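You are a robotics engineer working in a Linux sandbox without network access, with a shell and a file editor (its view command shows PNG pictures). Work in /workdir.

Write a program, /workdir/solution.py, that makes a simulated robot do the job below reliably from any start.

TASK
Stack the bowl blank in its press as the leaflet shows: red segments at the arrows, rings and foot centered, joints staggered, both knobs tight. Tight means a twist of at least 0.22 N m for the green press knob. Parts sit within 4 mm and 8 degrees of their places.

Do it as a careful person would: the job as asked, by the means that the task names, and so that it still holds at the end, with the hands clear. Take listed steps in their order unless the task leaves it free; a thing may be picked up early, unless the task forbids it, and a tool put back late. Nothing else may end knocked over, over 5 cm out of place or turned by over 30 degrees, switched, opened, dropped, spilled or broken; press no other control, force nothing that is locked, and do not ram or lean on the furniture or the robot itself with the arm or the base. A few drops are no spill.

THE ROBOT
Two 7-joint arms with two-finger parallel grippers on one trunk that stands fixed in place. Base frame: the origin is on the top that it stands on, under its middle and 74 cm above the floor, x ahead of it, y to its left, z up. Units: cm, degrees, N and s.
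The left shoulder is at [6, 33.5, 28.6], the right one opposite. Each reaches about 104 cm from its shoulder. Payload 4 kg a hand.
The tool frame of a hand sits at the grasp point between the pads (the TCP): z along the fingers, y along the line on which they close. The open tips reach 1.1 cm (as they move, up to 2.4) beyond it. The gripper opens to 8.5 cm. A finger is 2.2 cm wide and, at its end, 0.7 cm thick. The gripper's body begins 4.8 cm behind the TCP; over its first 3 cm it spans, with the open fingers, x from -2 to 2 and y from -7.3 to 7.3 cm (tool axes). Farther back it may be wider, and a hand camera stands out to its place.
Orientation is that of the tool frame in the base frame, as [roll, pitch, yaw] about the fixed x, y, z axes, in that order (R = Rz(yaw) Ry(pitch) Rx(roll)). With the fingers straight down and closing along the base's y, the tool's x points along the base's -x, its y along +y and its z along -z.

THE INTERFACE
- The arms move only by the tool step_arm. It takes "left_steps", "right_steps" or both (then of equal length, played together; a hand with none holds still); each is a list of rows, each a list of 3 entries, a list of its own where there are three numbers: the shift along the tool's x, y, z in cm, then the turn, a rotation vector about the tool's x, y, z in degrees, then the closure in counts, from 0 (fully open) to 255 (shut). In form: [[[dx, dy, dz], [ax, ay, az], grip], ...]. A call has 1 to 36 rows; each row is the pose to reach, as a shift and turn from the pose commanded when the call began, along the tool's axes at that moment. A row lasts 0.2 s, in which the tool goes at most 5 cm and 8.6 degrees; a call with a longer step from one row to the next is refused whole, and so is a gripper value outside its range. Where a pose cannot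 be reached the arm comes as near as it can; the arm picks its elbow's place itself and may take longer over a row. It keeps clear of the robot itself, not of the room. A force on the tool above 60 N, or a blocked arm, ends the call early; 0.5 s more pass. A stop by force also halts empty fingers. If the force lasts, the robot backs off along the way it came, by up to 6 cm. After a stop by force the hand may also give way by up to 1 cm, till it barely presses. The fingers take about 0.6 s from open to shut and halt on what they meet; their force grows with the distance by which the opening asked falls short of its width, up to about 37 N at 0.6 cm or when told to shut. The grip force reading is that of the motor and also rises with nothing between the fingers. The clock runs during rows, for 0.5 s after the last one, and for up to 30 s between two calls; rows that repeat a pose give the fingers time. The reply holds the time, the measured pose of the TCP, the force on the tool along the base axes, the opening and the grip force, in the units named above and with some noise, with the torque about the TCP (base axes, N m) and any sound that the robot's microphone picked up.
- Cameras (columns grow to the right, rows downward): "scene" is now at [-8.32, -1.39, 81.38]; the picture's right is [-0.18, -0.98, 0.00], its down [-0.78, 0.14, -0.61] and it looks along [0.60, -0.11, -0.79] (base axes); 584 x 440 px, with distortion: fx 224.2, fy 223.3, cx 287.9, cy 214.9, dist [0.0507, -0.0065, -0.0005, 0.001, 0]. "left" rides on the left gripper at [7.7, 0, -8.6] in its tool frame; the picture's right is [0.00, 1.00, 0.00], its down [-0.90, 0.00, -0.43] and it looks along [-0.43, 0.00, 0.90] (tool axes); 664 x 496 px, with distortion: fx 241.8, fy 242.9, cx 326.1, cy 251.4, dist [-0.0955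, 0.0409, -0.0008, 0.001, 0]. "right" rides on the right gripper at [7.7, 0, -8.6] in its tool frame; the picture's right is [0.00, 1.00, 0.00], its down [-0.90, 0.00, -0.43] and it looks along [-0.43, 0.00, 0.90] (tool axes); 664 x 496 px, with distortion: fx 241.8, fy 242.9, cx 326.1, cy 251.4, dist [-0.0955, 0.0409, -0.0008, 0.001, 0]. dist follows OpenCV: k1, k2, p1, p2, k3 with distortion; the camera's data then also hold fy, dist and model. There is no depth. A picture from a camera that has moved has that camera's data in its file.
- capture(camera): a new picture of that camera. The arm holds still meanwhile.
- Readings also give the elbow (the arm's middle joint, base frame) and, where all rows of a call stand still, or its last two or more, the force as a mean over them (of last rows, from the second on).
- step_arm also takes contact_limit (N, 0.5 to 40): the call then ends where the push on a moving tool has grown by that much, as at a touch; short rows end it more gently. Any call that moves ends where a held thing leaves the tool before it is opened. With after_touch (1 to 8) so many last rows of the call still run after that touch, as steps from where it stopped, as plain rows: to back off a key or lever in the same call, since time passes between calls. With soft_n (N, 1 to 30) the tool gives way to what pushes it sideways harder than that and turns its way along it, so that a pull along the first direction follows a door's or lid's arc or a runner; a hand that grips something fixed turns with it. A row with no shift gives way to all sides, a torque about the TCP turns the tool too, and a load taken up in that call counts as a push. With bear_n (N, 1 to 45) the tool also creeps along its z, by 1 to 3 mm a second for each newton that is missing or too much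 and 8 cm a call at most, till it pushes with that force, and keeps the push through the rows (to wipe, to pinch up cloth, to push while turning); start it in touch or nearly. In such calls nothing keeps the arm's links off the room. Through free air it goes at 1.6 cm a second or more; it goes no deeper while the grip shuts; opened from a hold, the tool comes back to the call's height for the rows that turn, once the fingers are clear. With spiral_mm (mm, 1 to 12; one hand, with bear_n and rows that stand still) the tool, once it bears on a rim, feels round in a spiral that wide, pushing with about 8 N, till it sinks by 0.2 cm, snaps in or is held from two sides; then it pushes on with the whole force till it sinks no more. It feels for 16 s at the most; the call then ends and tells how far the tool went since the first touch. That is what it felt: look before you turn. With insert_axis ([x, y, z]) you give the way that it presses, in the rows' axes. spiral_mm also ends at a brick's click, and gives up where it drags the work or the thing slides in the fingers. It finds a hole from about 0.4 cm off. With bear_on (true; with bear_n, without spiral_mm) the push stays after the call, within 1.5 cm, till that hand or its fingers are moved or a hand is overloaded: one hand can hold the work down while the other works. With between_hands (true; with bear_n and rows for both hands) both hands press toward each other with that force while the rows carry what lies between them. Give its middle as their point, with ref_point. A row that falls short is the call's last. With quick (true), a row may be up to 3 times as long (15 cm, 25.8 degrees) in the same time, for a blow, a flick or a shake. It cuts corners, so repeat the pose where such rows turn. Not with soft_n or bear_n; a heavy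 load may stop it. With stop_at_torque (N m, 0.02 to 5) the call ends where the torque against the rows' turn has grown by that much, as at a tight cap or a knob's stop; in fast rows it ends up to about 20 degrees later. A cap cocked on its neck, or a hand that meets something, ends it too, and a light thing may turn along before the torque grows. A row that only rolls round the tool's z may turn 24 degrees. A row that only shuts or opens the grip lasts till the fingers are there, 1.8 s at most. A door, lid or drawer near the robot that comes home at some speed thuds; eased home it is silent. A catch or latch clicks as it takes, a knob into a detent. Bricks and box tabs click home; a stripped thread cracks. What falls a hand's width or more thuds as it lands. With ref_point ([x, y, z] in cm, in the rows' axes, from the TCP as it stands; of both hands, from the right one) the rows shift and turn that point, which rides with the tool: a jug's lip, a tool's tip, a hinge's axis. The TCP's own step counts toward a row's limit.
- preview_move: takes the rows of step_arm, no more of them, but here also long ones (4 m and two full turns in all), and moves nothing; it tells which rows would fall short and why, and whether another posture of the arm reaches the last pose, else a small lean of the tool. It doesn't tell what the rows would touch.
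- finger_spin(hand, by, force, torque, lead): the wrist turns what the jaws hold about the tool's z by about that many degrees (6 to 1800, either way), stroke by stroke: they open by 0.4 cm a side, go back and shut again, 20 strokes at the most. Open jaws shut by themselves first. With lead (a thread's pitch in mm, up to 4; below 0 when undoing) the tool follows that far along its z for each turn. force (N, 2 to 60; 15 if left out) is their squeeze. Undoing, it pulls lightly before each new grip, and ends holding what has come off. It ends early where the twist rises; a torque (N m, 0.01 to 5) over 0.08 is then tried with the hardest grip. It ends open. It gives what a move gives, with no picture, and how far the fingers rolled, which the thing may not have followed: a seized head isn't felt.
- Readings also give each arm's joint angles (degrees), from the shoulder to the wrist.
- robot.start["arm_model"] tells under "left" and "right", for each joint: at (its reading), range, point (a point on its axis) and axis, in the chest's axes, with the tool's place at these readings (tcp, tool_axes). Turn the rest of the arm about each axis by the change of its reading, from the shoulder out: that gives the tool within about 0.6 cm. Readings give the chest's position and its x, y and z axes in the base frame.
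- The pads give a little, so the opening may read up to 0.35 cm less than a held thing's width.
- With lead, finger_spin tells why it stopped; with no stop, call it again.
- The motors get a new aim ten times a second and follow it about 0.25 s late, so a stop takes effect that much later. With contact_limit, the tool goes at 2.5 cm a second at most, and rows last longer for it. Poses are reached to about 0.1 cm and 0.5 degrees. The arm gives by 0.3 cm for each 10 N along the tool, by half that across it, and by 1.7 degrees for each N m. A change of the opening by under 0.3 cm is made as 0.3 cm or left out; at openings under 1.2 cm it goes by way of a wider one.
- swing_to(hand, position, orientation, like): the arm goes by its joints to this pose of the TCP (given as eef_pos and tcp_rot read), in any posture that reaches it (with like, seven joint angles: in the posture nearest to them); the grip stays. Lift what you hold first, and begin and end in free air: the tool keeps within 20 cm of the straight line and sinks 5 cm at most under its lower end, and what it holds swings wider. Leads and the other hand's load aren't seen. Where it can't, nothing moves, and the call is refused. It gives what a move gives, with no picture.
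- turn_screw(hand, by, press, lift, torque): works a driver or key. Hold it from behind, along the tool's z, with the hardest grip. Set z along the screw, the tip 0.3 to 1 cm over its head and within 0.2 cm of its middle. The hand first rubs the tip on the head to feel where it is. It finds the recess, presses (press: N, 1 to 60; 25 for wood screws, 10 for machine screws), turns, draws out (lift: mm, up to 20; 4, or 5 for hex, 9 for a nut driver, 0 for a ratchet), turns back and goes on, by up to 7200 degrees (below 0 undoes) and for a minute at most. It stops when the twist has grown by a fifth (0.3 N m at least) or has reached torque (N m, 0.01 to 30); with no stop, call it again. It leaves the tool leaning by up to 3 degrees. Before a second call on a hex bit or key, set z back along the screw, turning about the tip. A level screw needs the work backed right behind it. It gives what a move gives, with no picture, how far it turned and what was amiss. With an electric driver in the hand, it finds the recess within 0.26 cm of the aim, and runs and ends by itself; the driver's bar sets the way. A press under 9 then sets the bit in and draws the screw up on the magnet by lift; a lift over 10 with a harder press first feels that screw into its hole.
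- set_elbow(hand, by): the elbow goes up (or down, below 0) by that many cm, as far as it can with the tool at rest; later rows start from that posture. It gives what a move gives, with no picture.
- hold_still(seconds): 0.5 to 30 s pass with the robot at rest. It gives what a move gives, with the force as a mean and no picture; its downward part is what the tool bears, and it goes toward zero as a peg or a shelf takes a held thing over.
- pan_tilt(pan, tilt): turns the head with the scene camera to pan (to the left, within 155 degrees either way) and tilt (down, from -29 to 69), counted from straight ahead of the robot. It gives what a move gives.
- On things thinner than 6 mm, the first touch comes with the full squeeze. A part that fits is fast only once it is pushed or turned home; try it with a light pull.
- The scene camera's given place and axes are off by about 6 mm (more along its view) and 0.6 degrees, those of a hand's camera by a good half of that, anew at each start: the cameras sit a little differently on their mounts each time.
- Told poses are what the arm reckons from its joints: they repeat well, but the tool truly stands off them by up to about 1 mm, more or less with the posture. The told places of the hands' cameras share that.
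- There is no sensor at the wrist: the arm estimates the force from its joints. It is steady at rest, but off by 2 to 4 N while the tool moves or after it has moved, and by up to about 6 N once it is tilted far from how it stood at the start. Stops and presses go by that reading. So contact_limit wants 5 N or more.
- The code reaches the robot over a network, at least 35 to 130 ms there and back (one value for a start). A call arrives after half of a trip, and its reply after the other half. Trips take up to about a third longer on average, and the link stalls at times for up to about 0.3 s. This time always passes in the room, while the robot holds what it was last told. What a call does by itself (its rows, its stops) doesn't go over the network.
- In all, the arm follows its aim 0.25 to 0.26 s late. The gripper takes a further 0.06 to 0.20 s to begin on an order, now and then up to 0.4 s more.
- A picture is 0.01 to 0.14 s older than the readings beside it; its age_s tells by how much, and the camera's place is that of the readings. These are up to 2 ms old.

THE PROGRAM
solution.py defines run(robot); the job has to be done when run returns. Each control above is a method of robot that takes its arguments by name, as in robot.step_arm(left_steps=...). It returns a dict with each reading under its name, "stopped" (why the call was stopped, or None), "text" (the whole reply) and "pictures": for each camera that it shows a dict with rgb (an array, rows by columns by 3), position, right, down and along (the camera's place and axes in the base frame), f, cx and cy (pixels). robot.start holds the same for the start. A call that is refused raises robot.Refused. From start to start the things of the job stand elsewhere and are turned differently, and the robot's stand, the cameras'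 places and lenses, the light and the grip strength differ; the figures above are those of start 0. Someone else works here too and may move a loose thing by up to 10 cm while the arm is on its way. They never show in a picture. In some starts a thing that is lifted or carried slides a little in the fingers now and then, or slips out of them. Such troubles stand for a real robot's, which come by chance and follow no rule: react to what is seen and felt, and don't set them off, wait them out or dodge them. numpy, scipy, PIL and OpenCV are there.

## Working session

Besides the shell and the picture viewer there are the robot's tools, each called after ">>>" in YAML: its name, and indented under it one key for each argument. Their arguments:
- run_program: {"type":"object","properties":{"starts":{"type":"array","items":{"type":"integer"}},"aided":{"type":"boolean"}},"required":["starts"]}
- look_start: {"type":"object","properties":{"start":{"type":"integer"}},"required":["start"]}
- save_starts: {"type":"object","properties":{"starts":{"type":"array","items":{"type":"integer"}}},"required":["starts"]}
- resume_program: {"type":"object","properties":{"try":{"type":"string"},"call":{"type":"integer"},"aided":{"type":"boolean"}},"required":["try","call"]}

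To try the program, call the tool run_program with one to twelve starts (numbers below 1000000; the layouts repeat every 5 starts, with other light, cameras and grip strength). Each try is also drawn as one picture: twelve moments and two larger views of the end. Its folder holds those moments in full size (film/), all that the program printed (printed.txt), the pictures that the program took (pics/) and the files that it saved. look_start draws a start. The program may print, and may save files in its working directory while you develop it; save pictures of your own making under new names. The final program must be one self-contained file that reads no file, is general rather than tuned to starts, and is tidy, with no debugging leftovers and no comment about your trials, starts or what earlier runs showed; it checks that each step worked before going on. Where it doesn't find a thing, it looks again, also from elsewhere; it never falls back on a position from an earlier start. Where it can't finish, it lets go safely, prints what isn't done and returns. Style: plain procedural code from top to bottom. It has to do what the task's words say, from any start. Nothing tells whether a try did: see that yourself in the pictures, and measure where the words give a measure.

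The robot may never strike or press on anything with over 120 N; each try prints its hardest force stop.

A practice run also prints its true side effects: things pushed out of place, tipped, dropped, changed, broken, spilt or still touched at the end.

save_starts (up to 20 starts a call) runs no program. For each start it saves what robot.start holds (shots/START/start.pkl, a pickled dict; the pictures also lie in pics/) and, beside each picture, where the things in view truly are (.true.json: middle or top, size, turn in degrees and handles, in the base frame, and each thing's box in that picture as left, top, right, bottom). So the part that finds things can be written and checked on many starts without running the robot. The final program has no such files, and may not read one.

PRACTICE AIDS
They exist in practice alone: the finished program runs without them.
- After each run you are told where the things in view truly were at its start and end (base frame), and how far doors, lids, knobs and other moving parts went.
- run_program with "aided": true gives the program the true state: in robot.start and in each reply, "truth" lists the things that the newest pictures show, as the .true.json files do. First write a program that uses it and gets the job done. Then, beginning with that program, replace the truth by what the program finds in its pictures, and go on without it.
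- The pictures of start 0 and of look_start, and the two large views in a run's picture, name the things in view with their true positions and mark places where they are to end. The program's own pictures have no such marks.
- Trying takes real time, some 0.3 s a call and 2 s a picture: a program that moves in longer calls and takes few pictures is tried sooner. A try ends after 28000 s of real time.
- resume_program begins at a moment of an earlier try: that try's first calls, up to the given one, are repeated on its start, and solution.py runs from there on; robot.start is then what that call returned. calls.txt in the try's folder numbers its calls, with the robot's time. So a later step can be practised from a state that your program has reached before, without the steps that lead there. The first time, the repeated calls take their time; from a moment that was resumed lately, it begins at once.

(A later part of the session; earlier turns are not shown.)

View /workdir/runs/016_start3/film.png

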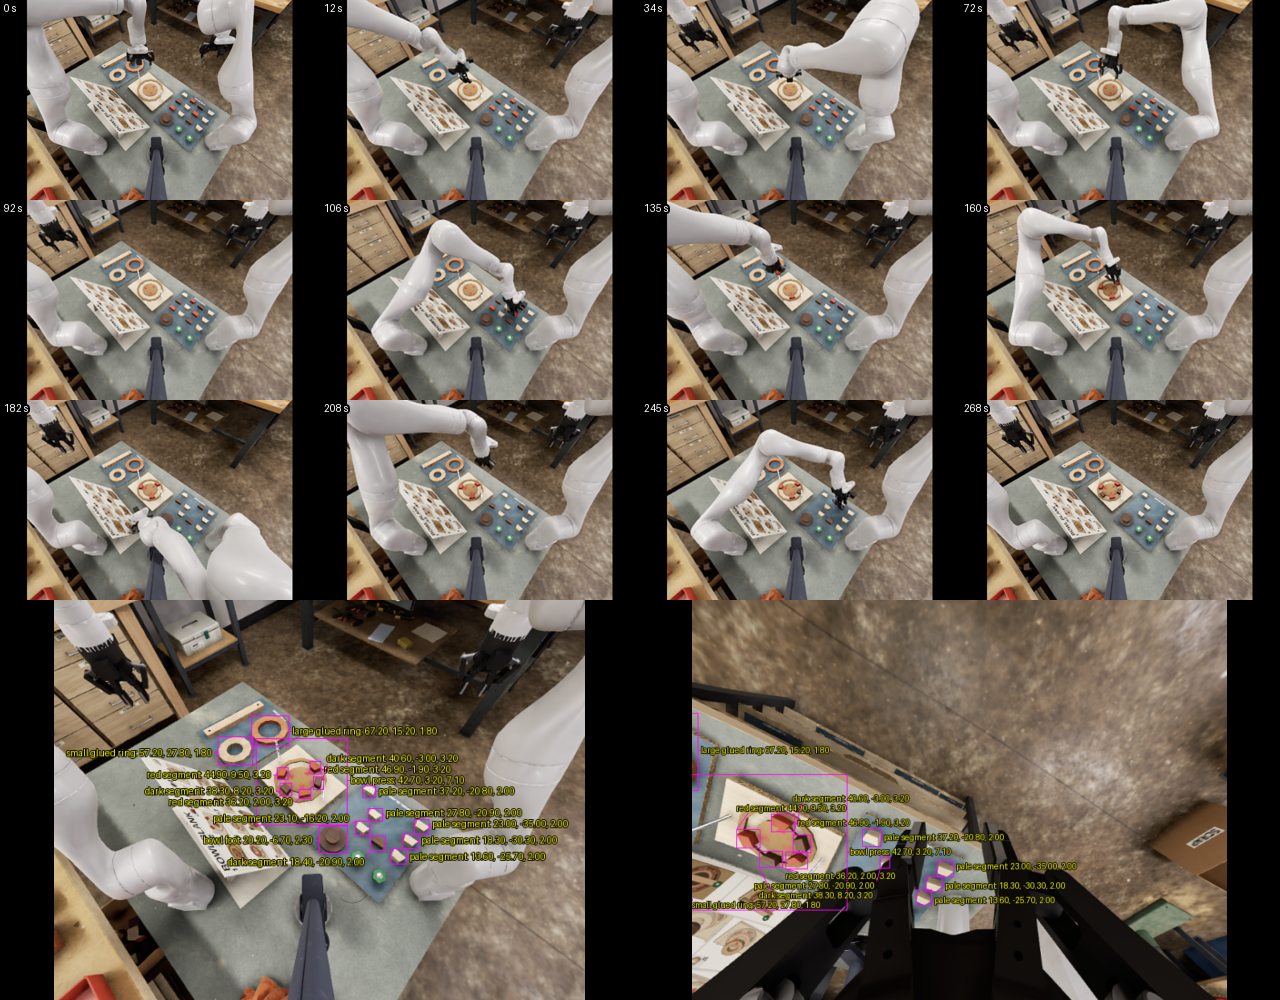

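```bash
cd /workdir; for s in 1 2 4 6 7; do echo == $s; grep -E "found|not there|colour|press again|preview|swing" runs/016_start$s/log.txt | cut -c1-200; done
```

```text
== 1
[20 46s] found knob (13.06 -13.48 0.94 | yaw 45.1 lean 0.1) [0.98 0.99 0.99]
[20 46s] found foot (19.91 -6.63 0.88 | yaw 3.4 lean 0.1) [0.97 0.94 0.94 0.89 0.94]
[20 46s] found large ring (67.87 14.56 0.94 | yaw 16.4 lean 0.2) [0.98 0.95 0.98 0.95 0.97 0.99 1.   0.95]
[20 46s] found small ring (56.18 25.68 0.97 | yaw 25.4 lean 0.3) [0.97 0.97 1.   0.99 0.95 0.96]
[20 46s] found bar (72.20 29.66 0.91 | yaw 136.2 lean 0.2) [0.99 0.99 0.97]
[20 46s] found pale segment (27.66 -20.88 0.95 | yaw -46.8 lean 0.1) [0.92 0.92 0.95 0.9  0.96 0.91 0.97]
[20 46s] found pale segment (22.98 -16.22 0.93 | yaw -44.6 lean 0.1) [0.94 0.94 0.98 0.92 0.94]
[20 46s] found pale segment (37.02 -20.84 0.87 | yaw 138.3 lean 0.1) [0.99 0.96 0.99 0.96 0.98 0.99 1.   0.96]
[20 46s] found pale segment (18.06 -30.27 0.93 | yaw -41.2 lean 0.1) [0.84 0.87]
[20 46s] found dark segment (32.40 -16.20 0.89 | yaw 138.2 lean 0.1) [0.95 0.96 0.95 0.96 0.98 1.   1.   0.99 0.99]
[20 46s] found dark segment (18.13 -20.89 0.90 | yaw 138.3 lean 0.1) [0.98 1.  ]
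[20 46s] found dark segment (27.46 -30.30 0.87 | yaw 131.4 lean 0.1) [0.95 0.95 0.96 0.87]
[20 46s] found red segment (22.77 -25.61 0.87 | yaw 135.3 lean 0.1) [0.94 0.98 0.98]
[20 46s] found red segment (32.27 -25.43 0.87 | yaw -47.2 lean 0.1) [1.   0.99 1.   0.99 0.95 0.97 0.96]
[20 46s] found red segment (27.71 -11.50 0.88 | yaw 136.1 lean 0.1) [0.79 0.79 1.   0.96 0.95]
[21 46s]   preview right hand would fall short: row 5, 6 (row 5: joint 6, 7 at its end (1 is at the shoulder); short by 0.2 cm and 48.0 degrees; another posture of the arm reaches the last pose)
[26 81s] found pale segment (13.49 -25.61 0.91 | yaw -48.7 lean 0.0) [0.9  1.   0.98]
[26 81s] found pale segment (22.86 -35.01 0.91 | yaw -42.5 lean 0.1) [0.86 0.93 0.96]
[75 161s]   preview left hand would fall short: row 5, 6, 7, 8, 9, 10 (row 5: joint 6, 7 at its end (1 is at the shoulder); short by 0.1 cm and 33.0 degrees; another posture of the arm reaches the las
[76 161s]   preview left hand would fall short: row 5, 6, 7 (row 5: joint 6, 7 at its end (1 is at the shoulder); short by 0.1 cm and 33.0 degrees; another posture of the arm reaches the last pose)
[77 161s]   preview left hand would fall short: row 5, 6, 7, 8, 9, 10 (row 5: joint 6, 7 at its end (1 is at the shoulder); short by 0.1 cm and 43.0 degrees; another posture of the arm reaches the las
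[78 161s]   preview left hand would fall short: row 5, 6, 7 (row 5: joint 6, 7 at its end (1 is at the shoulder); short by 0.1 cm and 43.0 degrees; no clear posture reaches the last pose from here; it
[79 161s]   preview left hand would fall short: row 11, 12 (row 11: joint 6, 7 at its end (1 is at the shoulder); short by 11.7 cm and 0.0 degrees; another posture of the arm reaches the last pose)
[81 161s]   preview left hand would fall short: row 9 (row 9: joint 6, 7 at its end (1 is at the shoulder); short by 0.1 cm and 4.0 degrees; another posture of the arm reaches the last pose)
[83 161s]   preview left hand would fall short: row 5, 6, 7, 8, 9, 10 (row 5: joint 6, 7 at its end (1 is at the shoulder); short by 0.3 cm and 36.0 degrees; another posture of the arm reaches the las
[84 161s]   preview left hand would fall short: row 5, 6, 7 (row 5: joint 6, 7 at its end (1 is at the shoulder); short by 0.3 cm and 36.0 degrees; another posture of the arm reaches the last pose)
[155 295s]   preview right hand would fall short: row 7, 8 (row 7: joint 5, 6 at its end (1 is at the shoulder); short by 0.6 cm and 0.0 degrees; another posture of the arm reaches the last pose)
[180 342s]   preview left hand would fall short: row 2, 3, 4, 5 (row 2: the arm would meet the other arm; short by 3.6 cm and 0.0 degrees; another posture of the arm reaches the last pose)
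[181 342s]   preview left hand would fall short: row 2, 3 (row 2: the arm would meet the other arm; short by 3.6 cm and 0.0 degrees; no clear posture reaches the last pose from here; it does with the 
[182 342s]   preview left hand would fall short: row 2, 3, 4, 5 (row 2: the arm would meet the other arm; short by 7.0 cm and 0.0 degrees; another posture of the arm reaches the last pose)
[183 342s]   preview left hand would fall short: row 2, 3 (row 2: the arm would meet the other arm; short by 7.0 cm and 0.0 degrees; no clear posture reaches the last pose from here; it does with the 
[184 342s]   preview left hand would fall short: row 2, 3, 4, 5 (row 2: the arm would meet the other arm; short by 10.8 cm and 0.0 degrees; another posture of the arm reaches the last pose)
[185 342s]   preview left hand would fall short: row 2, 3 (row 2: the arm would meet the other arm; short by 10.8 cm and 0.0 degrees; no clear posture reaches the last pose from here; it does with the
[222 404s]   preview left hand would fall short: row 5, 6, 7, 8, 9, 10 (row 5: joint 6, 7 at its end (1 is at the shoulder); short by 0.1 cm and 57.0 degrees; another posture of the arm reaches the la
[223 404s]   preview left hand would fall short: row 5, 6, 7 (row 5: joint 6, 7 at its end (1 is at the shoulder); short by 0.1 cm and 57.0 degrees; another posture of the arm reaches the last pose)
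[224 404s]   preview left hand would fall short: row 5, 6, 7, 8, 9, 10 (row 5: joint 6, 7 at its end (1 is at the shoulder); short by 0.3 cm and 52.0 degrees; another posture of the arm reaches the la
[225 404s]   preview left hand would fall short: row 5, 6, 7 (row 5: joint 6, 7 at its end (1 is at the shoulder); short by 0.3 cm and 52.0 degrees; another posture of the arm reaches the last pose)
[226 404s]   preview left hand would fall short: row 5, 6, 7, 8, 9, 10 (row 5: joint 6, 7 at its end (1 is at the shoulder); short by 0.1 cm and 51.0 degrees; another posture of the arm reaches the la
[227 404s]   preview left hand would fall short: row 5, 6, 7 (row 5: joint 6, 7 at its end (1 is at the shoulder); short by 0.1 cm and 51.0 degrees; another posture of the arm reaches the last pose)
[228 404s]   preview left hand would fall short: row 5, 6, 7, 8, 9, 10 (row 5: joint 6, 7 at its end (1 is at the shoulder); short by 0.1 cm and 50.0 degrees; another posture of the arm reaches the la
[229 404s]   preview left hand would fall short: row 5, 6, 7 (row 5: joint 6, 7 at its end (1 is at the shoulder); short by 0.1 cm and 50.0 degrees; another posture of the arm reaches the last pose)
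[333 549s] found knob (7.66 -19.00 0.91 | yaw 44.3 lean 0.0) [1.   0.93 0.96]
[426 710s]   preview left hand would fall short: row 9, 10 (row 9: joint 6, 7 at its end (1 is at the shoulder); short by 42.7 cm and 1.0 degrees; another posture of the arm reaches the last pose)
== 2
[20 46s] found knob (14.12 -14.55 0.92 | yaw 43.6 lean 0.0) [0.99 1.  ]
[20 46s] found foot (21.07 -7.84 0.88 | yaw 1.9 lean 0.0) [0.97 0.97 0.94 0.93 0.97 0.97 0.99]
[20 46s] found large ring (66.48 18.05 0.94 | yaw 8.5 lean 0.2) [0.98 0.98 0.99 0.97 0.96]
[20 46s] found small ring (56.50 30.56 0.98 | yaw 18.3 lean 0.3) [0.99 0.99 0.96 0.96 0.99]
[20 46s] found pale segment (28.40 -22.20 0.93 | yaw -48.0 lean 0.1) [0.97 0.97 0.94 1.   0.95 0.99]
[20 46s] found pale segment (37.82 -22.20 0.90 | yaw 137.0 lean 0.0) [0.99 0.96 0.99 0.96 0.99 0.94 0.97 0.98]
[20 46s] found pale segment (23.89 -17.38 0.91 | yaw -45.6 lean 0.1) [0.99 0.99 0.95 0.97 0.97]
[20 46s] found pale segment (18.63 -31.52 0.90 | yaw -42.2 lean 0.1) [0.97 0.97 0.98]
[20 46s] found dark segment (19.03 -22.04 0.85 | yaw 137.6 lean 0.0) [0.98 0.98 0.97 0.98]
[20 46s] found dark segment (33.31 -17.54 0.89 | yaw 137.0 lean 0.1) [0.97 0.96 0.97 0.96 0.94 1.   1.   0.97 0.95]
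[20 46s] found dark segment (28.10 -31.66 0.91 | yaw 130.2 lean 0.0) [0.96 0.96 0.97 0.89]
[20 46s] found red segment (28.69 -12.76 0.85 | yaw 134.9 lean 0.0) [0.96 0.96 0.89 1.   1.  ]
[20 46s] found red segment (32.96 -26.84 0.85 | yaw -48.3 lean 0.0) [1.   0.97 1.   0.97 0.99 0.94 0.91 0.99]
[20 46s] found red segment (23.51 -26.88 0.90 | yaw 134.3 lean 0.1) [0.97 0.97 0.9  0.97]
[21 46s]   preview right hand would fall short: row 5, 6 (row 5: joint 6, 7 at its end (1 is at the shoulder); short by 0.1 cm and 50.0 degrees; another posture of the arm reaches the last pose)
[26 82s] found pale segment (14.19 -26.58 0.88 | yaw -50.2 lean 0.1) [0.95 1.   0.98]
[26 82s] found pale segment (23.37 -36.53 0.06 | yaw -43.7 lean 0.0) [0.48 0.61 0.99 1.  ]
[82 175s]   preview left hand would fall short: row 5, 6, 7, 8, 9, 10 (row 5: joint 6, 7 at its end (1 is at the shoulder); short by 0.1 cm and 34.0 degrees; another posture of the arm reaches the las
[83 175s]   preview left hand would fall short: row 5, 6, 7 (row 5: joint 6, 7 at its end (1 is at the shoulder); short by 0.1 cm and 34.0 degrees; another posture of the arm reaches the last pose)
[84 175s]   preview left hand would fall short: row 9, 10 (row 9: joint 6, 7 at its end (1 is at the shoulder); short by 0.1 cm and 12.0 degrees; another posture of the arm reaches the last pose)
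[86 175s]   preview left hand would fall short: row 5, 6, 7, 8, 9, 10 (row 5: joint 6, 7 at its end (1 is at the shoulder); short by 0.2 cm and 52.0 degrees; another posture of the arm reaches the las
[87 175s]   preview left hand would fall short: row 5, 6, 7 (row 5: joint 6, 7 at its end (1 is at the shoulder); short by 0.2 cm and 52.0 degrees; no clear posture reaches the last pose from here; it
[195 349s]   preview left hand would fall short: row 5, 6, 7 (row 5: the arm would meet the other arm; short by 2.8 cm and 0.0 degrees; another posture of the arm reaches the last pose)
[196 349s]   preview left hand would fall short: row 5, 6 (row 5: the arm would meet the other arm; short by 2.8 cm and 0.0 degrees; another posture of the arm reaches the last pose)
[228 389s]   preview left hand would fall short: row 4, 5, 6 (row 4: the arm would meet the other arm; short by 1.6 cm and 0.0 degrees; another posture of the arm reaches the last pose)
[229 389s]   preview left hand would fall short: row 4, 5 (row 4: the arm would meet the other arm; short by 1.6 cm and 0.0 degrees; no clear posture reaches the last pose from here; it does with the 
[230 389s]   preview left hand would fall short: row 4, 5, 6 (row 4: the arm would meet the other arm; short by 4.4 cm and 0.0 degrees; another posture of the arm reaches the last pose)
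[231 389s]   preview left hand would fall short: row 4, 5 (row 4: the arm would meet the other arm; short by 4.4 cm and 0.0 degrees; no clear posture reaches the last pose from here; it does with the 
[232 389s]   preview left hand would fall short: row 4, 5, 6, 7 (row 4: the arm would meet the other arm; short by 7.7 cm and 0.0 degrees; another posture of the arm reaches the last pose)
[233 389s]   preview left hand would fall short: row 4, 5 (row 4: the arm would meet the other arm; short by 7.7 cm and 0.0 degrees; no clear posture reaches the last pose from here; it does with the 
[234 389s]   preview left hand would fall short: row 5, 6, 7 (row 5: the arm would meet the other arm; short by 1.1 cm and 0.0 degrees; another posture of the arm reaches the last pose)
[235 389s]   preview left hand would fall short: row 5, 6 (row 5: the arm would meet the other arm; short by 1.1 cm and 0.0 degrees; no clear posture reaches the last pose from here; it does with the 
[254 418s]   preview left hand would fall short: row 11 (row 11: joint 6, 7 at its end (1 is at the shoulder); short by 6.0 cm and 0.0 degrees; another posture of the arm reaches the last pose)
[256 418s]   preview left hand would fall short: row 5, 6, 7, 8, 9, 10 (row 5: joint 6, 7 at its end (1 is at the shoulder); short by 0.1 cm and 47.0 degrees; another posture of the arm reaches the la
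[257 418s]   preview left hand would fall short: row 5, 6, 7 (row 5: joint 6, 7 at its end (1 is at the shoulder); short by 0.1 cm and 47.0 degrees; another posture of the arm reaches the last pose)
[258 418s]   preview left hand would fall short: row 10 (row 10: joint 6, 7 at its end (1 is at the shoulder); short by 1.2 cm and 0.0 degrees; another posture of the arm reaches the last pose)
[260 418s]   preview left hand would fall short: row 5, 6, 7, 8, 9, 10 (row 5: joint 6, 7 at its end (1 is at the shoulder); short by 0.2 cm and 66.0 degrees; another posture of the arm reaches the la
[261 418s]   preview left hand would fall short: row 5, 6, 7 (row 5: joint 6, 7 at its end (1 is at the shoulder); short by 0.2 cm and 66.0 degrees; no clear posture reaches the last pose from here; i
[262 418s]   preview left hand would fall short: row 5, 6, 7, 8, 9, 10 (row 5: joint 6, 7 at its end (1 is at the shoulder); short by 0.1 cm and 38.0 degrees; another posture of the arm reaches the la
[263 418s]   preview left hand would fall short: row 5, 6, 7 (row 5: joint 6, 7 at its end (1 is at the shoulder); short by 0.1 cm and 38.0 degrees; another posture of the arm reaches the last pose)
[264 418s]   preview left hand would fall short: row 4, 5, 6, 7, 8, 9 (row 4: joint 6, 7 at its end (1 is at the shoulder); short by 0.1 cm and 68.0 degrees; another posture of the arm reaches the las
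[265 418s]   preview left hand would fall short: row 4, 5, 6 (row 4: joint 6, 7 at its end (1 is at the shoulder); short by 0.1 cm and 68.0 degrees; another posture of the arm reaches the last pose)
[266 418s]   preview left hand would fall short: row 4, 5, 6, 7, 8, 9 (row 4: joint 6, 7 at its end (1 is at the shoulder); short by 0.2 cm and 77.0 degrees; another posture of the arm reaches the las
[267 418s]   preview left hand would fall short: row 4, 5, 6 (row 4: joint 6, 7 at its end (1 is at the shoulder); short by 0.2 cm and 77.0 degrees; another posture of the arm reaches the last pose)
[369 554s] found bar (72.96 32.23 0.94 | yaw 128.3 lean 0.1) [1.   0.98]
[394 596s] found knob (8.44 -19.93 0.91 | yaw 43.3 lean 0.0) [0.97 0.94 0.96]
[596 932s]   swing left [-11.6  22.2   6.3  76.1  -2.6  82.    2.7] 
== 4
[19 44s] found knob (13.28 -13.55 0.95 | yaw 45.0 lean 0.1) [0.99 1.  ]
[19 44s] found foot (20.08 -6.74 0.85 | yaw 4.5 lean 0.0) [0.96 0.97 0.92 0.94 0.98]
[19 44s] found large ring (66.93 14.32 0.93 | yaw 14.8 lean 0.2) [0.98 0.94 0.98 0.94 1.   0.99 0.96 0.98 0.98]
[19 44s] found small ring (55.46 25.73 0.95 | yaw 25.2 lean 0.3) [0.94 0.94 0.98 0.97 0.96 1.  ]
[19 44s] found bar (71.67 29.45 0.95 | yaw 135.3 lean 0.2) [1.   1.   0.96 0.77]
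[19 44s] found pale segment (27.77 -20.89 0.91 | yaw -46.8 lean 0.1) [0.94 0.96 0.94 0.97]
[19 44s] found pale segment (23.06 -16.24 0.90 | yaw -44.4 lean 0.1) [0.98 0.96 0.95]
[19 44s] found pale segment (37.25 -20.99 0.93 | yaw 138.7 lean 0.1) [0.97 0.95 0.97 0.95 0.97 0.95 0.94]
[19 44s] found dark segment (18.35 -21.02 0.86 | yaw 139.2 lean 0.0) [0.97 0.95]
[19 44s] found dark segment (32.48 -16.23 0.87 | yaw 138.2 lean 0.1) [0.96 0.95 0.96 0.95 1.   0.93 0.95 0.96 0.95]
[19 44s] found dark segment (27.75 -30.58 0.93 | yaw 131.6 lean 0.0) [1.   0.95]
[19 44s] found red segment (32.41 -25.49 0.89 | yaw -46.9 lean 0.0) [1.   1.   0.99 0.9  1.  ]
[19 44s] found red segment (27.78 -11.52 0.87 | yaw 136.0 lean 0.1) [1.   0.99 1.  ]
< truncated lines 107-189 >
...ort: row 1, 2, 4, 5, 6 (row 1: joint 6, 7 at its end (1 is at the shoulder); short by 6.1 cm and 0.0 degrees; another posture of the arm reaches the last p
[297 477s]   preview right hand would fall short: row 1, 2, 4, 5 (row 1: joint 6, 7 at its end (1 is at the shoulder); short by 6.1 cm and 0.0 degrees; another posture of the arm reaches the last pose
[298 477s]   preview right hand would fall short: row 1, 2, 4, 5, 6 (row 1: joint 6, 7 at its end (1 is at the shoulder); short by 6.1 cm and 0.0 degrees; another posture of the arm reaches the last p
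[299 477s]   preview right hand would fall short: row 1, 2 (row 1: joint 6, 7 at its end (1 is at the shoulder); short by 6.1 cm and 0.0 degrees; another posture of the arm reaches the last pose)
[300 477s]   preview right hand would fall short: row 1, 2, 4, 5 (row 1: joint 6, 7 at its end (1 is at the shoulder); short by 6.1 cm and 0.0 degrees; another posture of the arm reaches the last pose
[301 477s]   preview right hand would fall short: row 1, 2, 4, 5, 6 (row 1: joint 6, 7 at its end (1 is at the shoulder); short by 6.1 cm and 0.0 degrees; another posture of the arm reaches the last p
[302 477s]   preview right hand would fall short: row 1, 2 (row 1: joint 6, 7 at its end (1 is at the shoulder); short by 6.1 cm and 0.0 degrees; another posture of the arm reaches the last pose)
[303 477s]   preview right hand would fall short: row 1, 2, 4, 5, 6 (row 1: joint 6, 7 at its end (1 is at the shoulder); short by 6.1 cm and 0.0 degrees; another posture of the arm reaches the last p
[304 477s]   preview right hand would fall short: row 1, 2 (row 1: joint 6, 7 at its end (1 is at the shoulder); short by 6.1 cm and 0.0 degrees; another posture of the arm reaches the last pose)
[305 477s]   preview right hand would fall short: row 1, 2, 4, 5, 6 (row 1: joint 6, 7 at its end (1 is at the shoulder); short by 6.1 cm and 0.0 degrees; another posture of the arm reaches the last p
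[306 477s]   preview right hand would fall short: row 1, 2, 4, 5, 6 (row 1: joint 6, 7 at its end (1 is at the shoulder); short by 6.1 cm and 0.0 degrees; another posture of the arm reaches the last p
[307 477s]   preview right hand would fall short: row 1, 2 (row 1: joint 6, 7 at its end (1 is at the shoulder); short by 6.1 cm and 0.0 degrees; another posture of the arm reaches the last pose)
[308 477s]   preview right hand would fall short: row 1, 2, 4, 5 (row 1: joint 6, 7 at its end (1 is at the shoulder); short by 6.1 cm and 0.0 degrees; another posture of the arm reaches the last pose
[309 477s]   preview right hand would fall short: row 1, 2, 4, 5 (row 1: joint 6, 7 at its end (1 is at the shoulder); short by 6.1 cm and 0.0 degrees; another posture of the arm reaches the last pose
[310 477s]   preview right hand would fall short: row 1, 2, 4, 5, 6 (row 1: joint 6, 7 at its end (1 is at the shoulder); short by 6.1 cm and 0.0 degrees; another posture of the arm reaches the last p
[311 477s]   preview right hand would fall short: row 1, 2 (row 1: joint 6, 7 at its end (1 is at the shoulder); short by 6.1 cm and 0.0 degrees; another posture of the arm reaches the last pose)
[312 477s]   preview right hand would fall short: row 1, 2, 4, 5 (row 1: joint 6, 7 at its end (1 is at the shoulder); short by 6.1 cm and 0.0 degrees; another posture of the arm reaches the last pose
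[313 477s]   preview right hand would fall short: row 1, 2, 4, 5, 6 (row 1: joint 6, 7 at its end (1 is at the shoulder); short by 6.1 cm and 0.0 degrees; another posture of the arm reaches the last p
[314 477s]   preview right hand would fall short: row 1, 2 (row 1: joint 6, 7 at its end (1 is at the shoulder); short by 6.1 cm and 0.0 degrees; another posture of the arm reaches the last pose)
[315 477s]   preview right hand would fall short: row 1, 2, 4, 5 (row 1: joint 6, 7 at its end (1 is at the shoulder); short by 6.1 cm and 0.0 degrees; another posture of the arm reaches the last pose
[320 491s]   swing right [-7.3 22.3 12.4 76.2 -4.6 82.1  4.2] 
[325 496s] found pale segment (56.05 -13.60 0.02 | yaw -3.8 lean 0.1) [0.97 0.92]
[359 539s]   preview left hand would fall short: row 5, 6, 7, 8, 9, 10 (row 5: joint 6, 7 at its end (1 is at the shoulder); short by 0.1 cm and 57.0 degrees; another posture of the arm reaches the la
[360 539s]   preview left hand would fall short: row 5, 6, 7 (row 5: joint 6, 7 at its end (1 is at the shoulder); short by 0.1 cm and 57.0 degrees; another posture of the arm reaches the last pose)
[361 539s]   preview left hand would fall short: row 5, 6, 7, 8, 9, 10 (row 5: joint 6, 7 at its end (1 is at the shoulder); short by 0.3 cm and 52.0 degrees; another posture of the arm reaches the la
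[362 539s]   preview left hand would fall short: row 5, 6, 7 (row 5: joint 6, 7 at its end (1 is at the shoulder); short by 0.3 cm and 52.0 degrees; another posture of the arm reaches the last pose)
[363 539s]   preview left hand would fall short: row 5, 6, 7, 8, 9, 10 (row 5: joint 6, 7 at its end (1 is at the shoulder); short by 0.1 cm and 50.0 degrees; another posture of the arm reaches the la
[364 539s]   preview left hand would fall short: row 5, 6, 7 (row 5: joint 6, 7 at its end (1 is at the shoulder); short by 0.1 cm and 50.0 degrees; another posture of the arm reaches the last pose)
[365 539s]   preview left hand would fall short: row 5, 6, 7, 8, 9, 10 (row 5: joint 6, 7 at its end (1 is at the shoulder); short by 0.1 cm and 49.0 degrees; another posture of the arm reaches the la
[366 539s]   preview left hand would fall short: row 5, 6, 7 (row 5: joint 6, 7 at its end (1 is at the shoulder); short by 0.1 cm and 49.0 degrees; another posture of the arm reaches the last pose)
[367 539s]   preview left hand would fall short: row 9, 10 (row 9: joint 6, 7 at its end (1 is at the shoulder); short by 0.1 cm and 67.0 degrees; another posture of the arm reaches the last pose)
[369 539s]   preview left hand would fall short: row 10, 11 (row 10: joint 6, 7 at its end (1 is at the shoulder); short by 0.2 cm and 11.0 degrees; another posture of the arm reaches the last pose)
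[371 539s]   preview left hand would fall short: row 9, 10 (row 9: joint 6, 7 at its end (1 is at the shoulder); short by 0.2 cm and 69.0 degrees; another posture of the arm reaches the last pose)
[373 539s]   preview left hand would fall short: row 10, 11 (row 10: joint 6, 7 at its end (1 is at the shoulder); short by 0.3 cm and 17.0 degrees; another posture of the arm reaches the last pose)
[375 539s]   preview left hand would fall short: row 9, 10 (row 9: joint 6, 7 at its end (1 is at the shoulder); short by 0.1 cm and 72.0 degrees; another posture of the arm reaches the last pose)
[377 539s]   preview left hand would fall short: row 5, 6, 7, 8, 9, 10 (row 5: joint 6, 7 at its end (1 is at the shoulder); short by 0.1 cm and 64.0 degrees; another posture of the arm reaches the la
[378 539s]   preview left hand would fall short: row 5, 6, 7 (row 5: joint 6, 7 at its end (1 is at the shoulder); short by 0.1 cm and 64.0 degrees; another posture of the arm reaches the last pose)
[469 677s] found bar (72.36 29.70 0.99 | yaw 136.1 lean 0.2) [1.   0.99]
[489 712s] found knob (7.62 -18.83 0.94 | yaw 44.9 lean 0.1) [0.99 1.  ]
[489 712s] found knob (13.17 -13.37 0.91 | yaw 44.2 lean 0.0) [0.97 0.99]
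[576 862s]   preview left hand would fall short: row 9, 10 (row 9: joint 6, 7 at its end (1 is at the shoulder); short by 43.9 cm and 1.0 degrees; another posture of the arm reaches the last pose)
[578 862s]   preview left hand would fall short: row 8, 9 (row 8: joint 6, 7 at its end (1 is at the shoulder); short by 0.1 cm and 15.0 degrees; another posture of the arm reaches the last pose)
[684 1037s]   swing left [-11.4  22.1   6.7  76.4  -2.9  81.8   2.9] 
== 7
[19 43s] found knob (14.15 -14.56 0.94 | yaw 43.4 lean 0.1) [0.95 0.99]
[19 43s] found foot (21.09 -7.86 0.90 | yaw 3.1 lean 0.0) [0.98 0.95 0.97 0.97 0.98]
[19 43s] found large ring (66.55 18.00 0.96 | yaw 8.3 lean 0.2) [1.   0.99 1.   0.99 0.97 0.97 0.97]
[19 43s] found small ring (56.49 30.58 0.92 | yaw 18.5 lean 0.2) [0.98 0.98 0.96 0.99 0.97]
[19 43s] found pale segment (28.51 -22.26 0.93 | yaw -47.9 lean 0.1) [0.97 0.92 0.99]
[19 43s] found pale segment (23.91 -17.42 0.94 | yaw -45.6 lean 0.1) [0.98 1.   0.98]
[19 43s] found pale segment (37.82 -22.21 0.90 | yaw 137.0 lean 0.0) [0.98 0.97 0.98 0.97 0.99 0.94 0.96 0.98]
[19 43s] found dark segment (19.05 -22.15 0.91 | yaw 137.0 lean 0.1) [0.98 0.98]
[19 43s] found dark segment (33.32 -17.59 0.89 | yaw 136.8 lean 0.1) [1.   0.98 1.   0.98 0.95 1.   1.   0.97 0.97]
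[19 43s] found dark segment (28.22 -31.74 0.91 | yaw 130.2 lean 0.0) [1.   0.89]
[19 43s] found red segment (23.63 -26.94 0.91 | yaw 134.4 lean 0.1) [0.98 1.  ]
[19 43s] found red segment (32.95 -26.85 0.86 | yaw -48.3 lean 0.1) [1.   1.   1.   0.95 1.   1.  ]
[19 43s] found red segment (28.72 -12.79 0.87 | yaw 134.9 lean 0.1) [0.92 0.96 1.  ]
[24 78s] found pale segment (14.20 -26.62 0.90 | yaw -50.0 lean 0.0) [0.94 1.   1.  ]
[24 78s] found pale segment (23.35 -36.18 0.90 | yaw -43.8 lean 0.1) [0.85 0.96 0.99]
[24 78s] found pale segment (18.79 -31.44 0.90 | yaw -41.9 lean 0.1) [0.9  0.96 0.95]
[57 135s]   preview left hand would fall short: row 5, 6, 7, 8, 9, 10 (row 5: joint 6, 7 at its end (1 is at the shoulder); short by 0.1 cm and 56.0 degrees; another posture of the arm reaches the las
[58 135s]   preview left hand would fall short: row 5, 6, 7 (row 5: joint 6, 7 at its end (1 is at the shoulder); short by 0.1 cm and 56.0 degrees; another posture of the arm reaches the last pose)
[59 135s]   preview left hand would fall short: row 5, 6, 7, 8, 9 (row 5: joint 6, 7 at its end (1 is at the shoulder); short by 0.1 cm and 37.0 degrees; another posture of the arm reaches the last po
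[60 135s]   preview left hand would fall short: row 5, 6 (row 5: joint 6, 7 at its end (1 is at the shoulder); short by 0.1 cm and 37.0 degrees; another posture of the arm reaches the last pose)
[106 199s]   preview left hand would fall short: row 5, 6, 7, 8, 9, 10 (row 5: joint 6, 7 at its end (1 is at the shoulder); short by 0.2 cm and 19.0 degrees; another posture of the arm reaches the la
[107 199s]   preview left hand would fall short: row 5, 6, 7 (row 5: joint 6, 7 at its end (1 is at the shoulder); short by 0.2 cm and 19.0 degrees; another posture of the arm reaches the last pose)
[108 199s]   preview left hand would fall short: row 5, 6, 7, 8, 9, 10 (row 5: joint 6, 7 at its end (1 is at the shoulder); short by 0.1 cm and 21.0 degrees; another posture of the arm reaches the la
[109 199s]   preview left hand would fall short: row 5, 6, 7 (row 5: joint 6, 7 at its end (1 is at the shoulder); short by 0.1 cm and 21.0 degrees; another posture of the arm reaches the last pose)
[110 199s]   preview left hand would fall short: row 11, 12 (row 11: joint 6, 7 at its end (1 is at the shoulder); short by 6.3 cm and 0.0 degrees; another posture of the arm reaches the last pose)
[112 199s]   preview left hand would fall short: row 10, 11, 12 (row 10: joint 6, 7 at its end (1 is at the shoulder); short by 0.1 cm and 9.0 degrees; another posture of the arm reaches the last pose
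[150 262s]   preview left hand would fall short: row 3 (row 3: joint 6 at its end (1 is at the shoulder); short by 0.0 cm and 12.0 degrees; another posture of the arm reaches the last pose)
[151 262s]   preview left hand would fall short: row 3 (row 3: joint 6 at its end (1 is at the shoulder); short by 0.0 cm and 12.0 degrees; another posture of the arm reaches the last pose)
[152 262s]   preview left hand would fall short: row 3, 4 (row 3: joint 6 at its end (1 is at the shoulder); short by 0.2 cm and 11.0 degrees; another posture of the arm reaches the last pose)
[153 262s]   preview left hand would fall short: row 3, 4 (row 3: joint 6 at its end (1 is at the shoulder); short by 0.2 cm and 11.0 degrees; another posture of the arm reaches the last pose)
[177 313s]   swing right [-8.1 22.  11.1 76.8 -3.9 81.5  4.2] 
[178 313s]   preview left hand would fall short: row 3 (row 3: joint 6 at its end (1 is at the shoulder); short by 0.0 cm and 12.0 degrees; another posture of the arm reaches the last pose)
[179 313s]   preview left hand would fall short: row 3 (row 3: joint 6 at its end (1 is at the shoulder); short by 0.0 cm and 12.0 degrees; another posture of the arm reaches the last pose)
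[180 313s]   preview left hand would fall short: row 3, 4 (row 3: joint 6 at its end (1 is at the shoulder); short by 0.2 cm and 18.0 degrees; another posture of the arm reaches the last pose)
[181 313s]   preview left hand would fall short: row 3, 4 (row 3: joint 6 at its end (1 is at the shoulder); short by 0.2 cm and 18.0 degrees; another posture of the arm reaches the last pose)
[182 313s]   preview left hand would fall short: row 3, 4 (row 3: joint 6 at its end (1 is at the shoulder); short by 0.1 cm and 16.0 degrees; another posture of the arm reaches the last pose)
[183 313s]   preview left hand would fall short: row 3, 4 (row 3: joint 6 at its end (1 is at the shoulder); short by 0.1 cm and 16.0 degrees; another posture of the arm reaches the last pose)
[185 314s]   preview right hand would fall short: row 6 (row 6: joint 6 at its end (1 is at the shoulder); short by 1.6 cm and 0.0 degrees; another posture of the arm reaches the last pose)
[217 362s]   preview left hand would fall short: row 2, 3, 4 (row 2: the arm would meet the other arm; short by 1.5 cm and 0.0 degrees; another posture of the arm reaches the last pose)
[218 362s]   preview left hand would fall short: row 2, 3 (row 2: the arm would meet the other arm; short by 1.5 cm and 0.0 degrees; no clear posture reaches the last pose from here; it does with the 
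[219 362s]   preview left hand would fall short: row 2, 3, 4, 5 (row 2: the arm would meet the other arm; short by 3.8 cm and 0.0 degrees; another posture of the arm reaches the last pose)
[220 362s]   preview left hand would fall short: row 2, 3 (row 2: the arm would meet the other arm; short by 3.8 cm and 0.0 degrees; no clear posture reaches the last pose from here; it does with the 
[221 362s]   preview left hand would fall short: row 2, 3, 4, 5 (row 2: the arm would meet the other arm; short by 7.7 cm and 0.0 degrees; another posture of the arm reaches the last pose)
[222 362s]   preview left hand would fall short: row 2, 3 (row 2: the arm would meet the other arm; short by 7.7 cm and 0.0 degrees; no clear posture reaches the last pose from here; it does with the 
[346 536s] found bar (72.97 32.33 0.94 | yaw 128.5 lean 0.2) [0.99 0.97]
[371 579s] found knob (8.50 -20.00 0.90 | yaw 43.5 lean 0.0) [0.97 0.93 0.99]
[463 744s]   preview left hand would fall short: row 9, 10, 11 (row 9: joint 6, 7 at its end (1 is at the shoulder); short by 0.1 cm and 41.0 degrees; another posture of the arm reaches the last pose)
[564 923s]   swing left [-11.3  22.2   6.9  76.2  -2.8  82.1   3. ] 
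```

```bash
cd /workdir; cat dev/h.py dev/build.py dev/resume.py; ls dev; for s in 1 2 4 6 7; do echo == $s; grep -E "slide\?|NOTE slid|put failed|set down|lowered|PLAN|not seated" runs/016_start$s/log.txt | grep -B3 -A3 -E "put failed (pale|red)|not seated" | cut -c1-170; done
```

```text
import sys,glob,json,pickle,time,importlib,os
sys.path.insert(0,'/workdir/dev'); sys.path.insert(0,'/workdir')
import numpy as np, cv2
np.set_printoptions(suppress=True,precision=2,linewidth=200)
exec(''.join(open(f).read() for f in sorted(glob.glob('/workdir/src/[a-e]_*.py'))))
from sheet import sheet
from cam import load
def init(start):
    state.clear(); state.update({'camera on tool':{},'mount':{h:np.eye(4) for h in('left','right')},'tint':{h:np.zeros(3) for h in('left','right')}})
    for h in ('left','right'):
        T=pose(start[h+'_eef_pos']); T[:3,:3]=Rotation.from_euler('xyz',start[h+'_tcp_rot'],degrees=True).as_matrix()
        state['camera on tool'][h]=inverse(T)@make_view(h,start['pictures'][h],8.5)['told']
def shot(n):
    s=pickle.load(open(f'/workdir/shots/{n}/start.pkl','rb')); init(s)
    return s,json.load(open(f'/workdir/shots/{n}/pics/000_scene.true.json'))['things']
def V(run,n,width=8.5):
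    f=glob.glob(f'/workdir/runs/{run:03d}_*/pics/{n:03d}_*.png')[0]
    return make_view(f.split('_')[-1][:-4],load(f),width)
def log(*a): print(*a)
def draw(view,items,sc=2,others=(),hand=False,crop=None,held=False):
    im=cv2.resize(np.clip(view['image'][...,::-1],0,255).astype(np.uint8),None,fx=sc,fy=sc,interpolation=cv2.INTER_CUBIC)
    P=[]
    for kind,place in items:
        e=visible_edges(view,kind,place,others); uv=project(view,mapped(place,e[:,:3])); P.append(uv)
        for q in (uv+0.5)*sc-0.5: cv2.circle(im,tuple((q*16).astype(int).tolist()),int(12+3*sc),(255,0,255) if kind!='red segment' else (255,255,0),-1,cv2.LINE_AA,4)
    if hand:
        for c in hand_corners(view['width'])[:-2]:
            uv=project(view,mapped(view['tool'],c)); cv2.polylines(im,[cv2.convexHull(((uv+.5)*sc).astype(np.int32))],True,(0,255,0),1)
    if crop and P and len(np.vstack(P)):
        P=np.vstack(P); lo=np.maximum((P.min(0)-crop)*sc,0).astype(int); hi=((P.max(0)+crop)*sc).astype(int); im=im[lo[1]:hi[1],lo[0]:hi[0]]
    return im
def show(T): return '(%.2f %.2f %.2f | yaw %.1f lean %.1f)'%(*T[:3,3],yaw_of(T),lean_of(T))
SH=[0,1,2,3,4,6,7,8,9,10,11,12,13,14,17,18,19]
import glob,sys,re
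final=len(sys.argv)>1 and sys.argv[1]=='final'
s=''.join(open(f).read() for f in sorted(glob.glob('/workdir/src/[a-e]_*.py')))
if final: s=''.join(l for l in s.splitlines(True) if not l.rstrip().endswith('#D'))
else: s+=open('/workdir/src/z_debug.py').read()
for f in sys.argv[1:]:
    if f.endswith('.py'): s+='\n\n'+open(f).read()
compile(s,'solution.py','exec'); open('/workdir/solution.py','w').write(s); print(len(s.splitlines()),'lines')
"""python3 dev/resume.py runs/DIR CALL [extra.py] : builds a solution.py that goes on from a checkpoint"""
import sys,base64,subprocess
d,n=sys.argv[1],int(sys.argv[2])
b=base64.b64encode(open(f'{d}/state_{n:03d}.pkl','rb').read()).decode()
body=open(sys.argv[3]).read() if len(sys.argv)>3 else 'def go_on():\n    build(state.get("arrows", np.array([30,150,270])))\n'
open('/tmp/res.py','w').write(f'''{body}
def run(robot):
    import pickle, base64
    state.update(pickle.loads(base64.b64decode("{b}")))
    state.update(robot=robot, views=[], readings={{}})
    call("hold_still", seconds=0.5)
    go_on()
''')
subprocess.run(['python3','dev/build.py','/tmp/res.py'])
ba.py
ba_parts.py
ba_parts2.py
ba_parts3.py
ba_press.py
build.py
cam.py
colours.py
h.py
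k1.py
k2.py
k3.py
k4.py
k5.py
mv.py
mv2.py
press0.pkl
resume.py
sheet.py
t1.py
t2.py
t3.py
t4.py
== 1
== 2
[59 142s] PLAN red segment (28.69 -12.76 0.90 | yaw 134.9 lean 0.0) seat (-0.00 -6.63 2.10 | yaw -90.0 lean 0.0) ('left', -90, 30) cost 0.1 0.2
[66 160s] slide? 0.88 1.00
[70 165s] lowered: gap 0.48
[70 165s] NOTE put failed red segment (0, 0)
[72 166s] slide? 0.88 0.93
[74 169s] lowered: gap 0.51
[74 169s] NOTE put failed red segment (0.1, 0)
[78 172s] lowered: gap -0.00
[90 185s] PLAN dark segment (28.10 -31.66 0.90 | yaw 130.2 lean 0.0) seat (5.74 -3.32 2.10 | yaw -30.0 lean 0.0) ('right', 90, 30) cost 2.4 0.2
[103 212s] lowered: gap -0.00
--
[167 317s] NOTE slid pale segment 0.75 [ 0.57 -0.03 -0.03] [  0.01 -14.32  -0.03]
[169 319s] slide? 0.79 0.79
[173 325s] lowered: gap 0.33
[173 325s] NOTE put failed pale segment (0, 0)
[175 326s] slide? 0.71 0.75
[179 332s] lowered: gap 0.31
[179 332s] NOTE put failed pale segment (0.1, 0)
[181 333s] slide? 0.75 0.79
[185 339s] lowered: gap 0.36
[185 339s] NOTE put failed pale segment (-0.1, 0)
[187 340s] slide? 0.68 0.77
[191 346s] lowered: gap 0.30
[197 349s] PLAN pale segment (18.63 -31.52 0.90 | yaw -42.2 lean 0.0) seat (3.32 5.74 2.10 | yaw 60.0 lean 0.0) ('left', -90, 30) cost 4.8 0.6
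[206 370s] slide? 0.83 1.00
[206 370s] NOTE slid pale segment 1.00 [ 0.11 -0.04 -0.13] [-0.02 -0.17 -0.04]
[208 372s] NOTE put failed pale segment (0, 0)
[212 375s] NOTE put failed pale segment (0.1, 0)
[218 380s] NOTE put failed pale segment (-0.1, 0)
[224 386s] lowered: gap 0.02
[236 389s] PLAN pale segment (14.19 -26.58 0.90 | yaw -50.2 lean 0.0) seat (-3.32 -5.74 2.10 | yaw -120.0 lean 0.0) ('left', -90, 30) cost 6.8 2.6
[246 409s] slide? 0.78 0.98
--
[286 447s] PLAN pale segment (23.89 -17.38 0.90 | yaw -45.6 lean 0.0) seat (3.32 -5.74 2.10 | yaw -60.0 lean 0.0) ('left', 90, 20) cost 0.1 0.1
[293 459s] slide? 0.87 0.93
[299 466s] lowered: gap 0.54
[299 466s] NOTE put failed pale segment (0, 0)
[305 473s] lowered: gap 0.61
[305 473s] NOTE put failed pale segment (0.1, 0)
[311 479s] lowered: gap 0.02
[315 482s] PLAN large ring (66.48 18.05 0.90 | yaw 158.5 lean 0.0) seat (0.00 0.00 4.30 | yaw 105.0 lean 0.0) ('left', -90, 10) cost 0.0 0.0
[322 493s] slide? 0.86 0.95
== 4
[245 411s] lowered: gap 0.01
[249 413s] PLAN pale segment (23.06 -16.24 0.90 | yaw -44.4 lean 0.0) seat (3.32 -5.74 2.10 | yaw -60.0 lean 0.0) ('left', 90, 20) cost 0.1 0.0
[262 433s] lowered: gap 0.52
[262 433s] NOTE put failed pale segment (0, 0)
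[268 439s] lowered: gap 0.61
[268 439s] NOTE put failed pale segment (0.1, 0)
[274 445s] lowered: gap -0.01
[278 447s] PLAN large ring (66.93 14.32 0.90 | yaw 164.8 lean 0.0) seat (0.00 0.00 4.30 | yaw 105.0 lean 0.0) ('left', -90, 10) cost 0.0 0.0
[285 459s] slide? 0.87 0.98
== 6
[154 294s] NOTE slid pale segment 0.71 [ 0.61 -0.01  0.05] [ -0.06 -15.49   0.08]
[156 296s] slide? 0.75 0.82
[160 303s] lowered: gap 0.31
[160 303s] NOTE put failed pale segment (0, 0)
[162 304s] slide? 0.79 0.82
[166 310s] lowered: gap 0.35
[166 310s] NOTE put failed pale segment (0.1, 0)
[168 311s] slide? 0.64 0.86
[168 311s] NOTE slid pale segment 0.86 [-0.06  0.02 -0.06] [0.02 1.89 0.01]
[170 312s] slide? 0.82 0.79
--
[256 437s] PLAN pale segment (13.35 -25.56 0.90 | yaw -49.2 lean 0.0) seat (-3.32 -5.74 2.10 | yaw -120.0 lean 0.0) ('right', -90, 30) cost 13.6 3.5
[264 453s] slide? 0.88 0.98
[270 460s] lowered: gap 0.32
[270 460s] NOTE put failed pale segment (0, 0)
[276 467s] lowered: gap 0.32
[276 467s] NOTE put failed pale segment (0.1, 0)
[278 468s] slide? 0.86 0.98
[278 468s] NOTE slid pale segment 0.98 [0.34 0.04 0.32] [ -0.02 -16.12   0.09]
[282 470s] slide? 0.83 0.97
[282 470s] NOTE slid pale segment 0.97 [ 0.3   0.03 -0.28] [-0.01 -3.82  0.05]
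[285 473s] NOTE set down pale segment
[326 496s] PLAN pale segment (56.05 -13.60 0.00 | yaw -3.8 lean 0.0) seat (-3.31 5.74 2.10 | yaw 120.0 lean 0.0) ('left', -90, 20) cost 0.6 0.2
[337 519s] NOTE put failed pale segment (0, 0)
[343 525s] lowered: gap 0.62
[343 525s] NOTE put failed pale segment (0.1, 0)
[349 531s] lowered: gap 0.48
[349 531s] NOTE put failed pale segment (-0.1, 0)
[355 537s] lowered: gap 0.02
[380 546s] PLAN pale segment (36.94 -20.79 0.90 | yaw 138.0 lean 0.0) seat (-3.32 -5.74 2.10 | yaw -120.0 lean 0.0) ('right', 90, 20) cost 2.6 0.1
[387 562s] slide? 0.83 0.83
== 7
[115 207s] PLAN dark segment (19.05 -22.15 0.90 | yaw 137.0 lean 0.0) seat (5.74 -3.32 2.10 | yaw -30.0 lean 0.0) ('right', 90, 30) cost 5.9 0.2
[126 233s] slide? 0.88 0.96
[128 236s] lowered: gap 0.05
[131 238s] NOTE not seated dark segment
[132 238s] PLAN dark segment (50.03 3.18 2.70 | yaw 13.7 lean 0.0) seat (5.74 -3.32 2.10 | yaw -30.0 lean 0.0) ('right', 90, 20) cost 0.0 0.0
[139 245s] slide? 0.87 0.96
[141 247s] slide? 0.68 0.96
--
[194 331s] NOTE slid pale segment 0.88 [-0.01  0.07  0.28] [ 0.05 -0.15  0.03]
[196 333s] slide? 0.88 1.00
[200 339s] lowered: gap 0.46
[200 339s] NOTE put failed pale segment (0, 0)
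[202 340s] slide? 0.88 1.00
[206 346s] lowered: gap 0.53
[206 346s] NOTE put failed pale segment (0.1, 0)
[208 347s] slide? 0.88 1.00
[212 353s] lowered: gap -0.07
[223 362s] PLAN pale segment (14.20 -26.62 0.90 | yaw -50.0 lean 0.0) seat (3.32 5.74 2.10 | yaw 60.0 lean 0.0) ('left', -90, 30) cost 7.1 0.5
```

```bash
cd /workdir; sed -n '/^\[15[0-9] /p;/^\[16[0-9] /p' runs/016_start2/log.txt | grep -vE "offset" | sed -E 's/ j \[/ j[/' | cut -c1-200 | tail -32; ls runs/016_start2/pics | grep png | head -70 | tr '\n' ' '; grep -n "capture" runs/016_start2/calls.txt | sed -n '40,50p'
```

```text
[152 293s]   move l [37.69 -2.55  6.37] h-46 err [ 0.03 -0.02 -0.04  0.08  0.13  0.19] F [-1.4 -0.1  0.3] w 2.39 j[ 14.  53. -52. 137. -40. -53.  51.] el 54.11 {'contact_limit': 7}  
[153 294s]   move l [37.95 -2.31  6.37] h-46 err [ 0.03 -0.02 -0.04  0.08  0.13  0.19] F [-1.9  0.2 -1.2] w 2.39 j[ 13.  53. -51. 137. -40. -53.  52.] el 54.09   
[154 296s]   move l [37.95 -2.31  5.35] h-46 err [0.03 0.01 0.08 0.06 0.01 0.25] F [-1.7  0.9  2.4] w 2.39 j[ 14.  55. -51. 138. -38. -55.  51.] el 53.0 {'contact_limit': 7}  
[154 296s] lowered: gap -0.04
[155 297s]   move l [37.95 -2.31  5.35] h-46 err [ 0.02 -0.01 -0.07  0.06  0.01  0.25] F [-1.9  0.5 -0.8] w 3.28 j[ 14.  55. -50. 138. -38. -55.  51.] el 52.9   
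[156 298s]   move l [37.95 -2.31  9.77] h-46 err [-0.03 -0.03 -0.04  0.11 -0.05  0.21] F [-1.7  0.3 -0.6] w 3.28 j[ 12.  46. -54. 137. -46. -47.  54.] el 58.1   
[157 298s] look left 157 3.3
[157 298s] press (43.48 1.59 0.03 | yaw 43.5 lean 0.2) 0.96
[157 298s] PLACED pale segment 1.00 error [0.06 0.03 0.09] [ 0.23 -0.09  0.2 ]
[158 298s] PLAN pale segment (23.37 -36.53 0.00 | yaw -43.7 lean 0.0) seat (6.63 -0.00 2.10 | yaw -0.0 lean 0.0) ('left', -90, 40) cost 0.8 3.7
[159 305s]   move l [ 24.02 -35.84   7.26] h-134 err [ 0.1   0.06  0.04 -0.13  0.01 -0.04] F [-1.6  0.7  2.4] w 3.8 j[ 46.  66. -32.  62. -14.  46.  85.] el 46.08   
[160 305s] look left 160 3.8
[160 305s] pick pale segment (23.21 -36.31 0.00 | yaw -43.1 lean 0.0) 0.80 moved [-0.15  0.22  0.  ]
[161 306s]   move l [ 23.86 -35.61   5.76] h-133 err [ 0.06 -0.01  0.06 -0.13  0.01 -0.05] F [-2.3  0.2  2.7] w 3.8 j[ 46.  67. -32.  63. -14.  44.  85.] el 45.4   
[162 307s]   move l [ 23.86 -35.61   3.34] h-133 err [ 0.06  0.01  0.03 -0.13  0.01 -0.05] F [-1.9  0.8  4.2] w 3.8 j[ 46.  69. -32.  63. -13.  42.  87.] el 43.8 {'contact_limit': 10}  
[163 308s]   move l [ 23.87 -35.61   3.34] h-133 err [ 0.05  0.01  0.13 -0.06  0.07 -0.11] F [-2.2  1.3  5.7] w 2.39 j[ 46.  69. -32.  63. -13.  42.  87.] el 43.91   
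[164 315s]   move l [47.63  6.85 21.  ] h-46 err [ 0.04  0.06 -0.01 -0.05  0.06  0.03] F [-1.9  0.1 -0.5] w 2.39 j[ -9.  19. -38. 126. -58.   3.  80.] el 68.5   
[165 315s] look left 165 2.4
[165 315s] slide? 0.74 0.76
[165 315s] held pale segment (48.32 6.19 17.65 | yaw 43.5 lean 0.0) 0.74 change [-0.02 -0.02  0.  ] [ 0.   -0.01  0.05]
[165 315s] press (43.51 1.57 -0.06 | yaw 43.5 lean 0.0) 0.97
[166 317s]   move l [47.67  6.85  8.18] h-47 err [ 0.   -0.06  0.   -0.21  0.04 -0.05] F [-2.3  1.2  0.6] w 2.39 j[-16.  52. -56. 132. -36. -34.  73.] el 54.68   
[167 317s] look left 167 2.4
[167 317s] slide? 0.54 0.75
[167 317s] NOTE slid pale segment 0.75 [ 0.57 -0.03 -0.03] [  0.01 -14.32  -0.03]
[167 317s] held pale segment (48.04 6.40 5.10 | yaw 43.4 lean 14.2) 0.75 change [0.03 0.44 0.26] [14.32 -0.    0.02]
[167 317s] press (43.47 1.53 0.00 | yaw 43.4 lean 0.0) 0.98
[168 319s]   move l [47.41  7.01  7.75] h-47 err [-0.03  0.03 -0.    0.23  0.1  -0.12] F [-3.4  1.7 -1.6] w 2.39 j[-23.  72. -60. 142. -13. -57.  72.] el 42.2   
[169 319s] look left 169 2.4
[169 319s] slide? 0.79 0.79
[169 319s] held pale segment (48.29 6.14 4.90 | yaw 43.5 lean 0.3) 0.79 change [ 0.03 -0.01  0.  ] [0.01 0.01 0.06]
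[169 319s] press (43.48 1.52 0.03 | yaw 43.5 lean 0.1) 0.94
000_left.png 000_right.png 000_scene.png 004_left.png 007_left.png 009_left.png 013_left.png 018_right.png 020_right.png 023_right.png 027_right.png 032_right.png 035_right.png 042_left.png 049_left.png 051_left.png 057_left.png 061_left.png 067_left.png 069_left.png 075_left.png 078_left.png 085_left.png 087_left.png 091_left.png 096_left.png 101_left.png 113_right.png 122_right.png 124_right.png 129_right.png 135_left.png 141_left.png 143_left.png 149_left.png 152_left.png 158_left.png 160_left.png 165_left.png 171_left.png 176_left.png 178_left.png 186_left.png 189_left.png 195_left.png 197_left.png 199_left.png 206_left.png 212_left.png 218_left.png 226_left.png 231_left.png 237_left.png 239_left.png 243_left.png 247_left.png 249_left.png 253_left.png 261_left.png 273_left.png 278_left.png 281_left.png 288_left.png 305_left.png 312_left.png 314_left.png 321_left.png 324_left.png 329_left.png 332_left.png 157:157 298.0 s capture
160:160 304.8 s capture
165:165 314.8 s capture
167:167 317.1 s capture
169:169 318.8 s capture
175:175 326.1 s capture
181:181 333.4 s capture
187:187 340.4 s capture
194:194 348.7 s capture
199:199 356.6 s capture
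204:204 367.7 s capture
```

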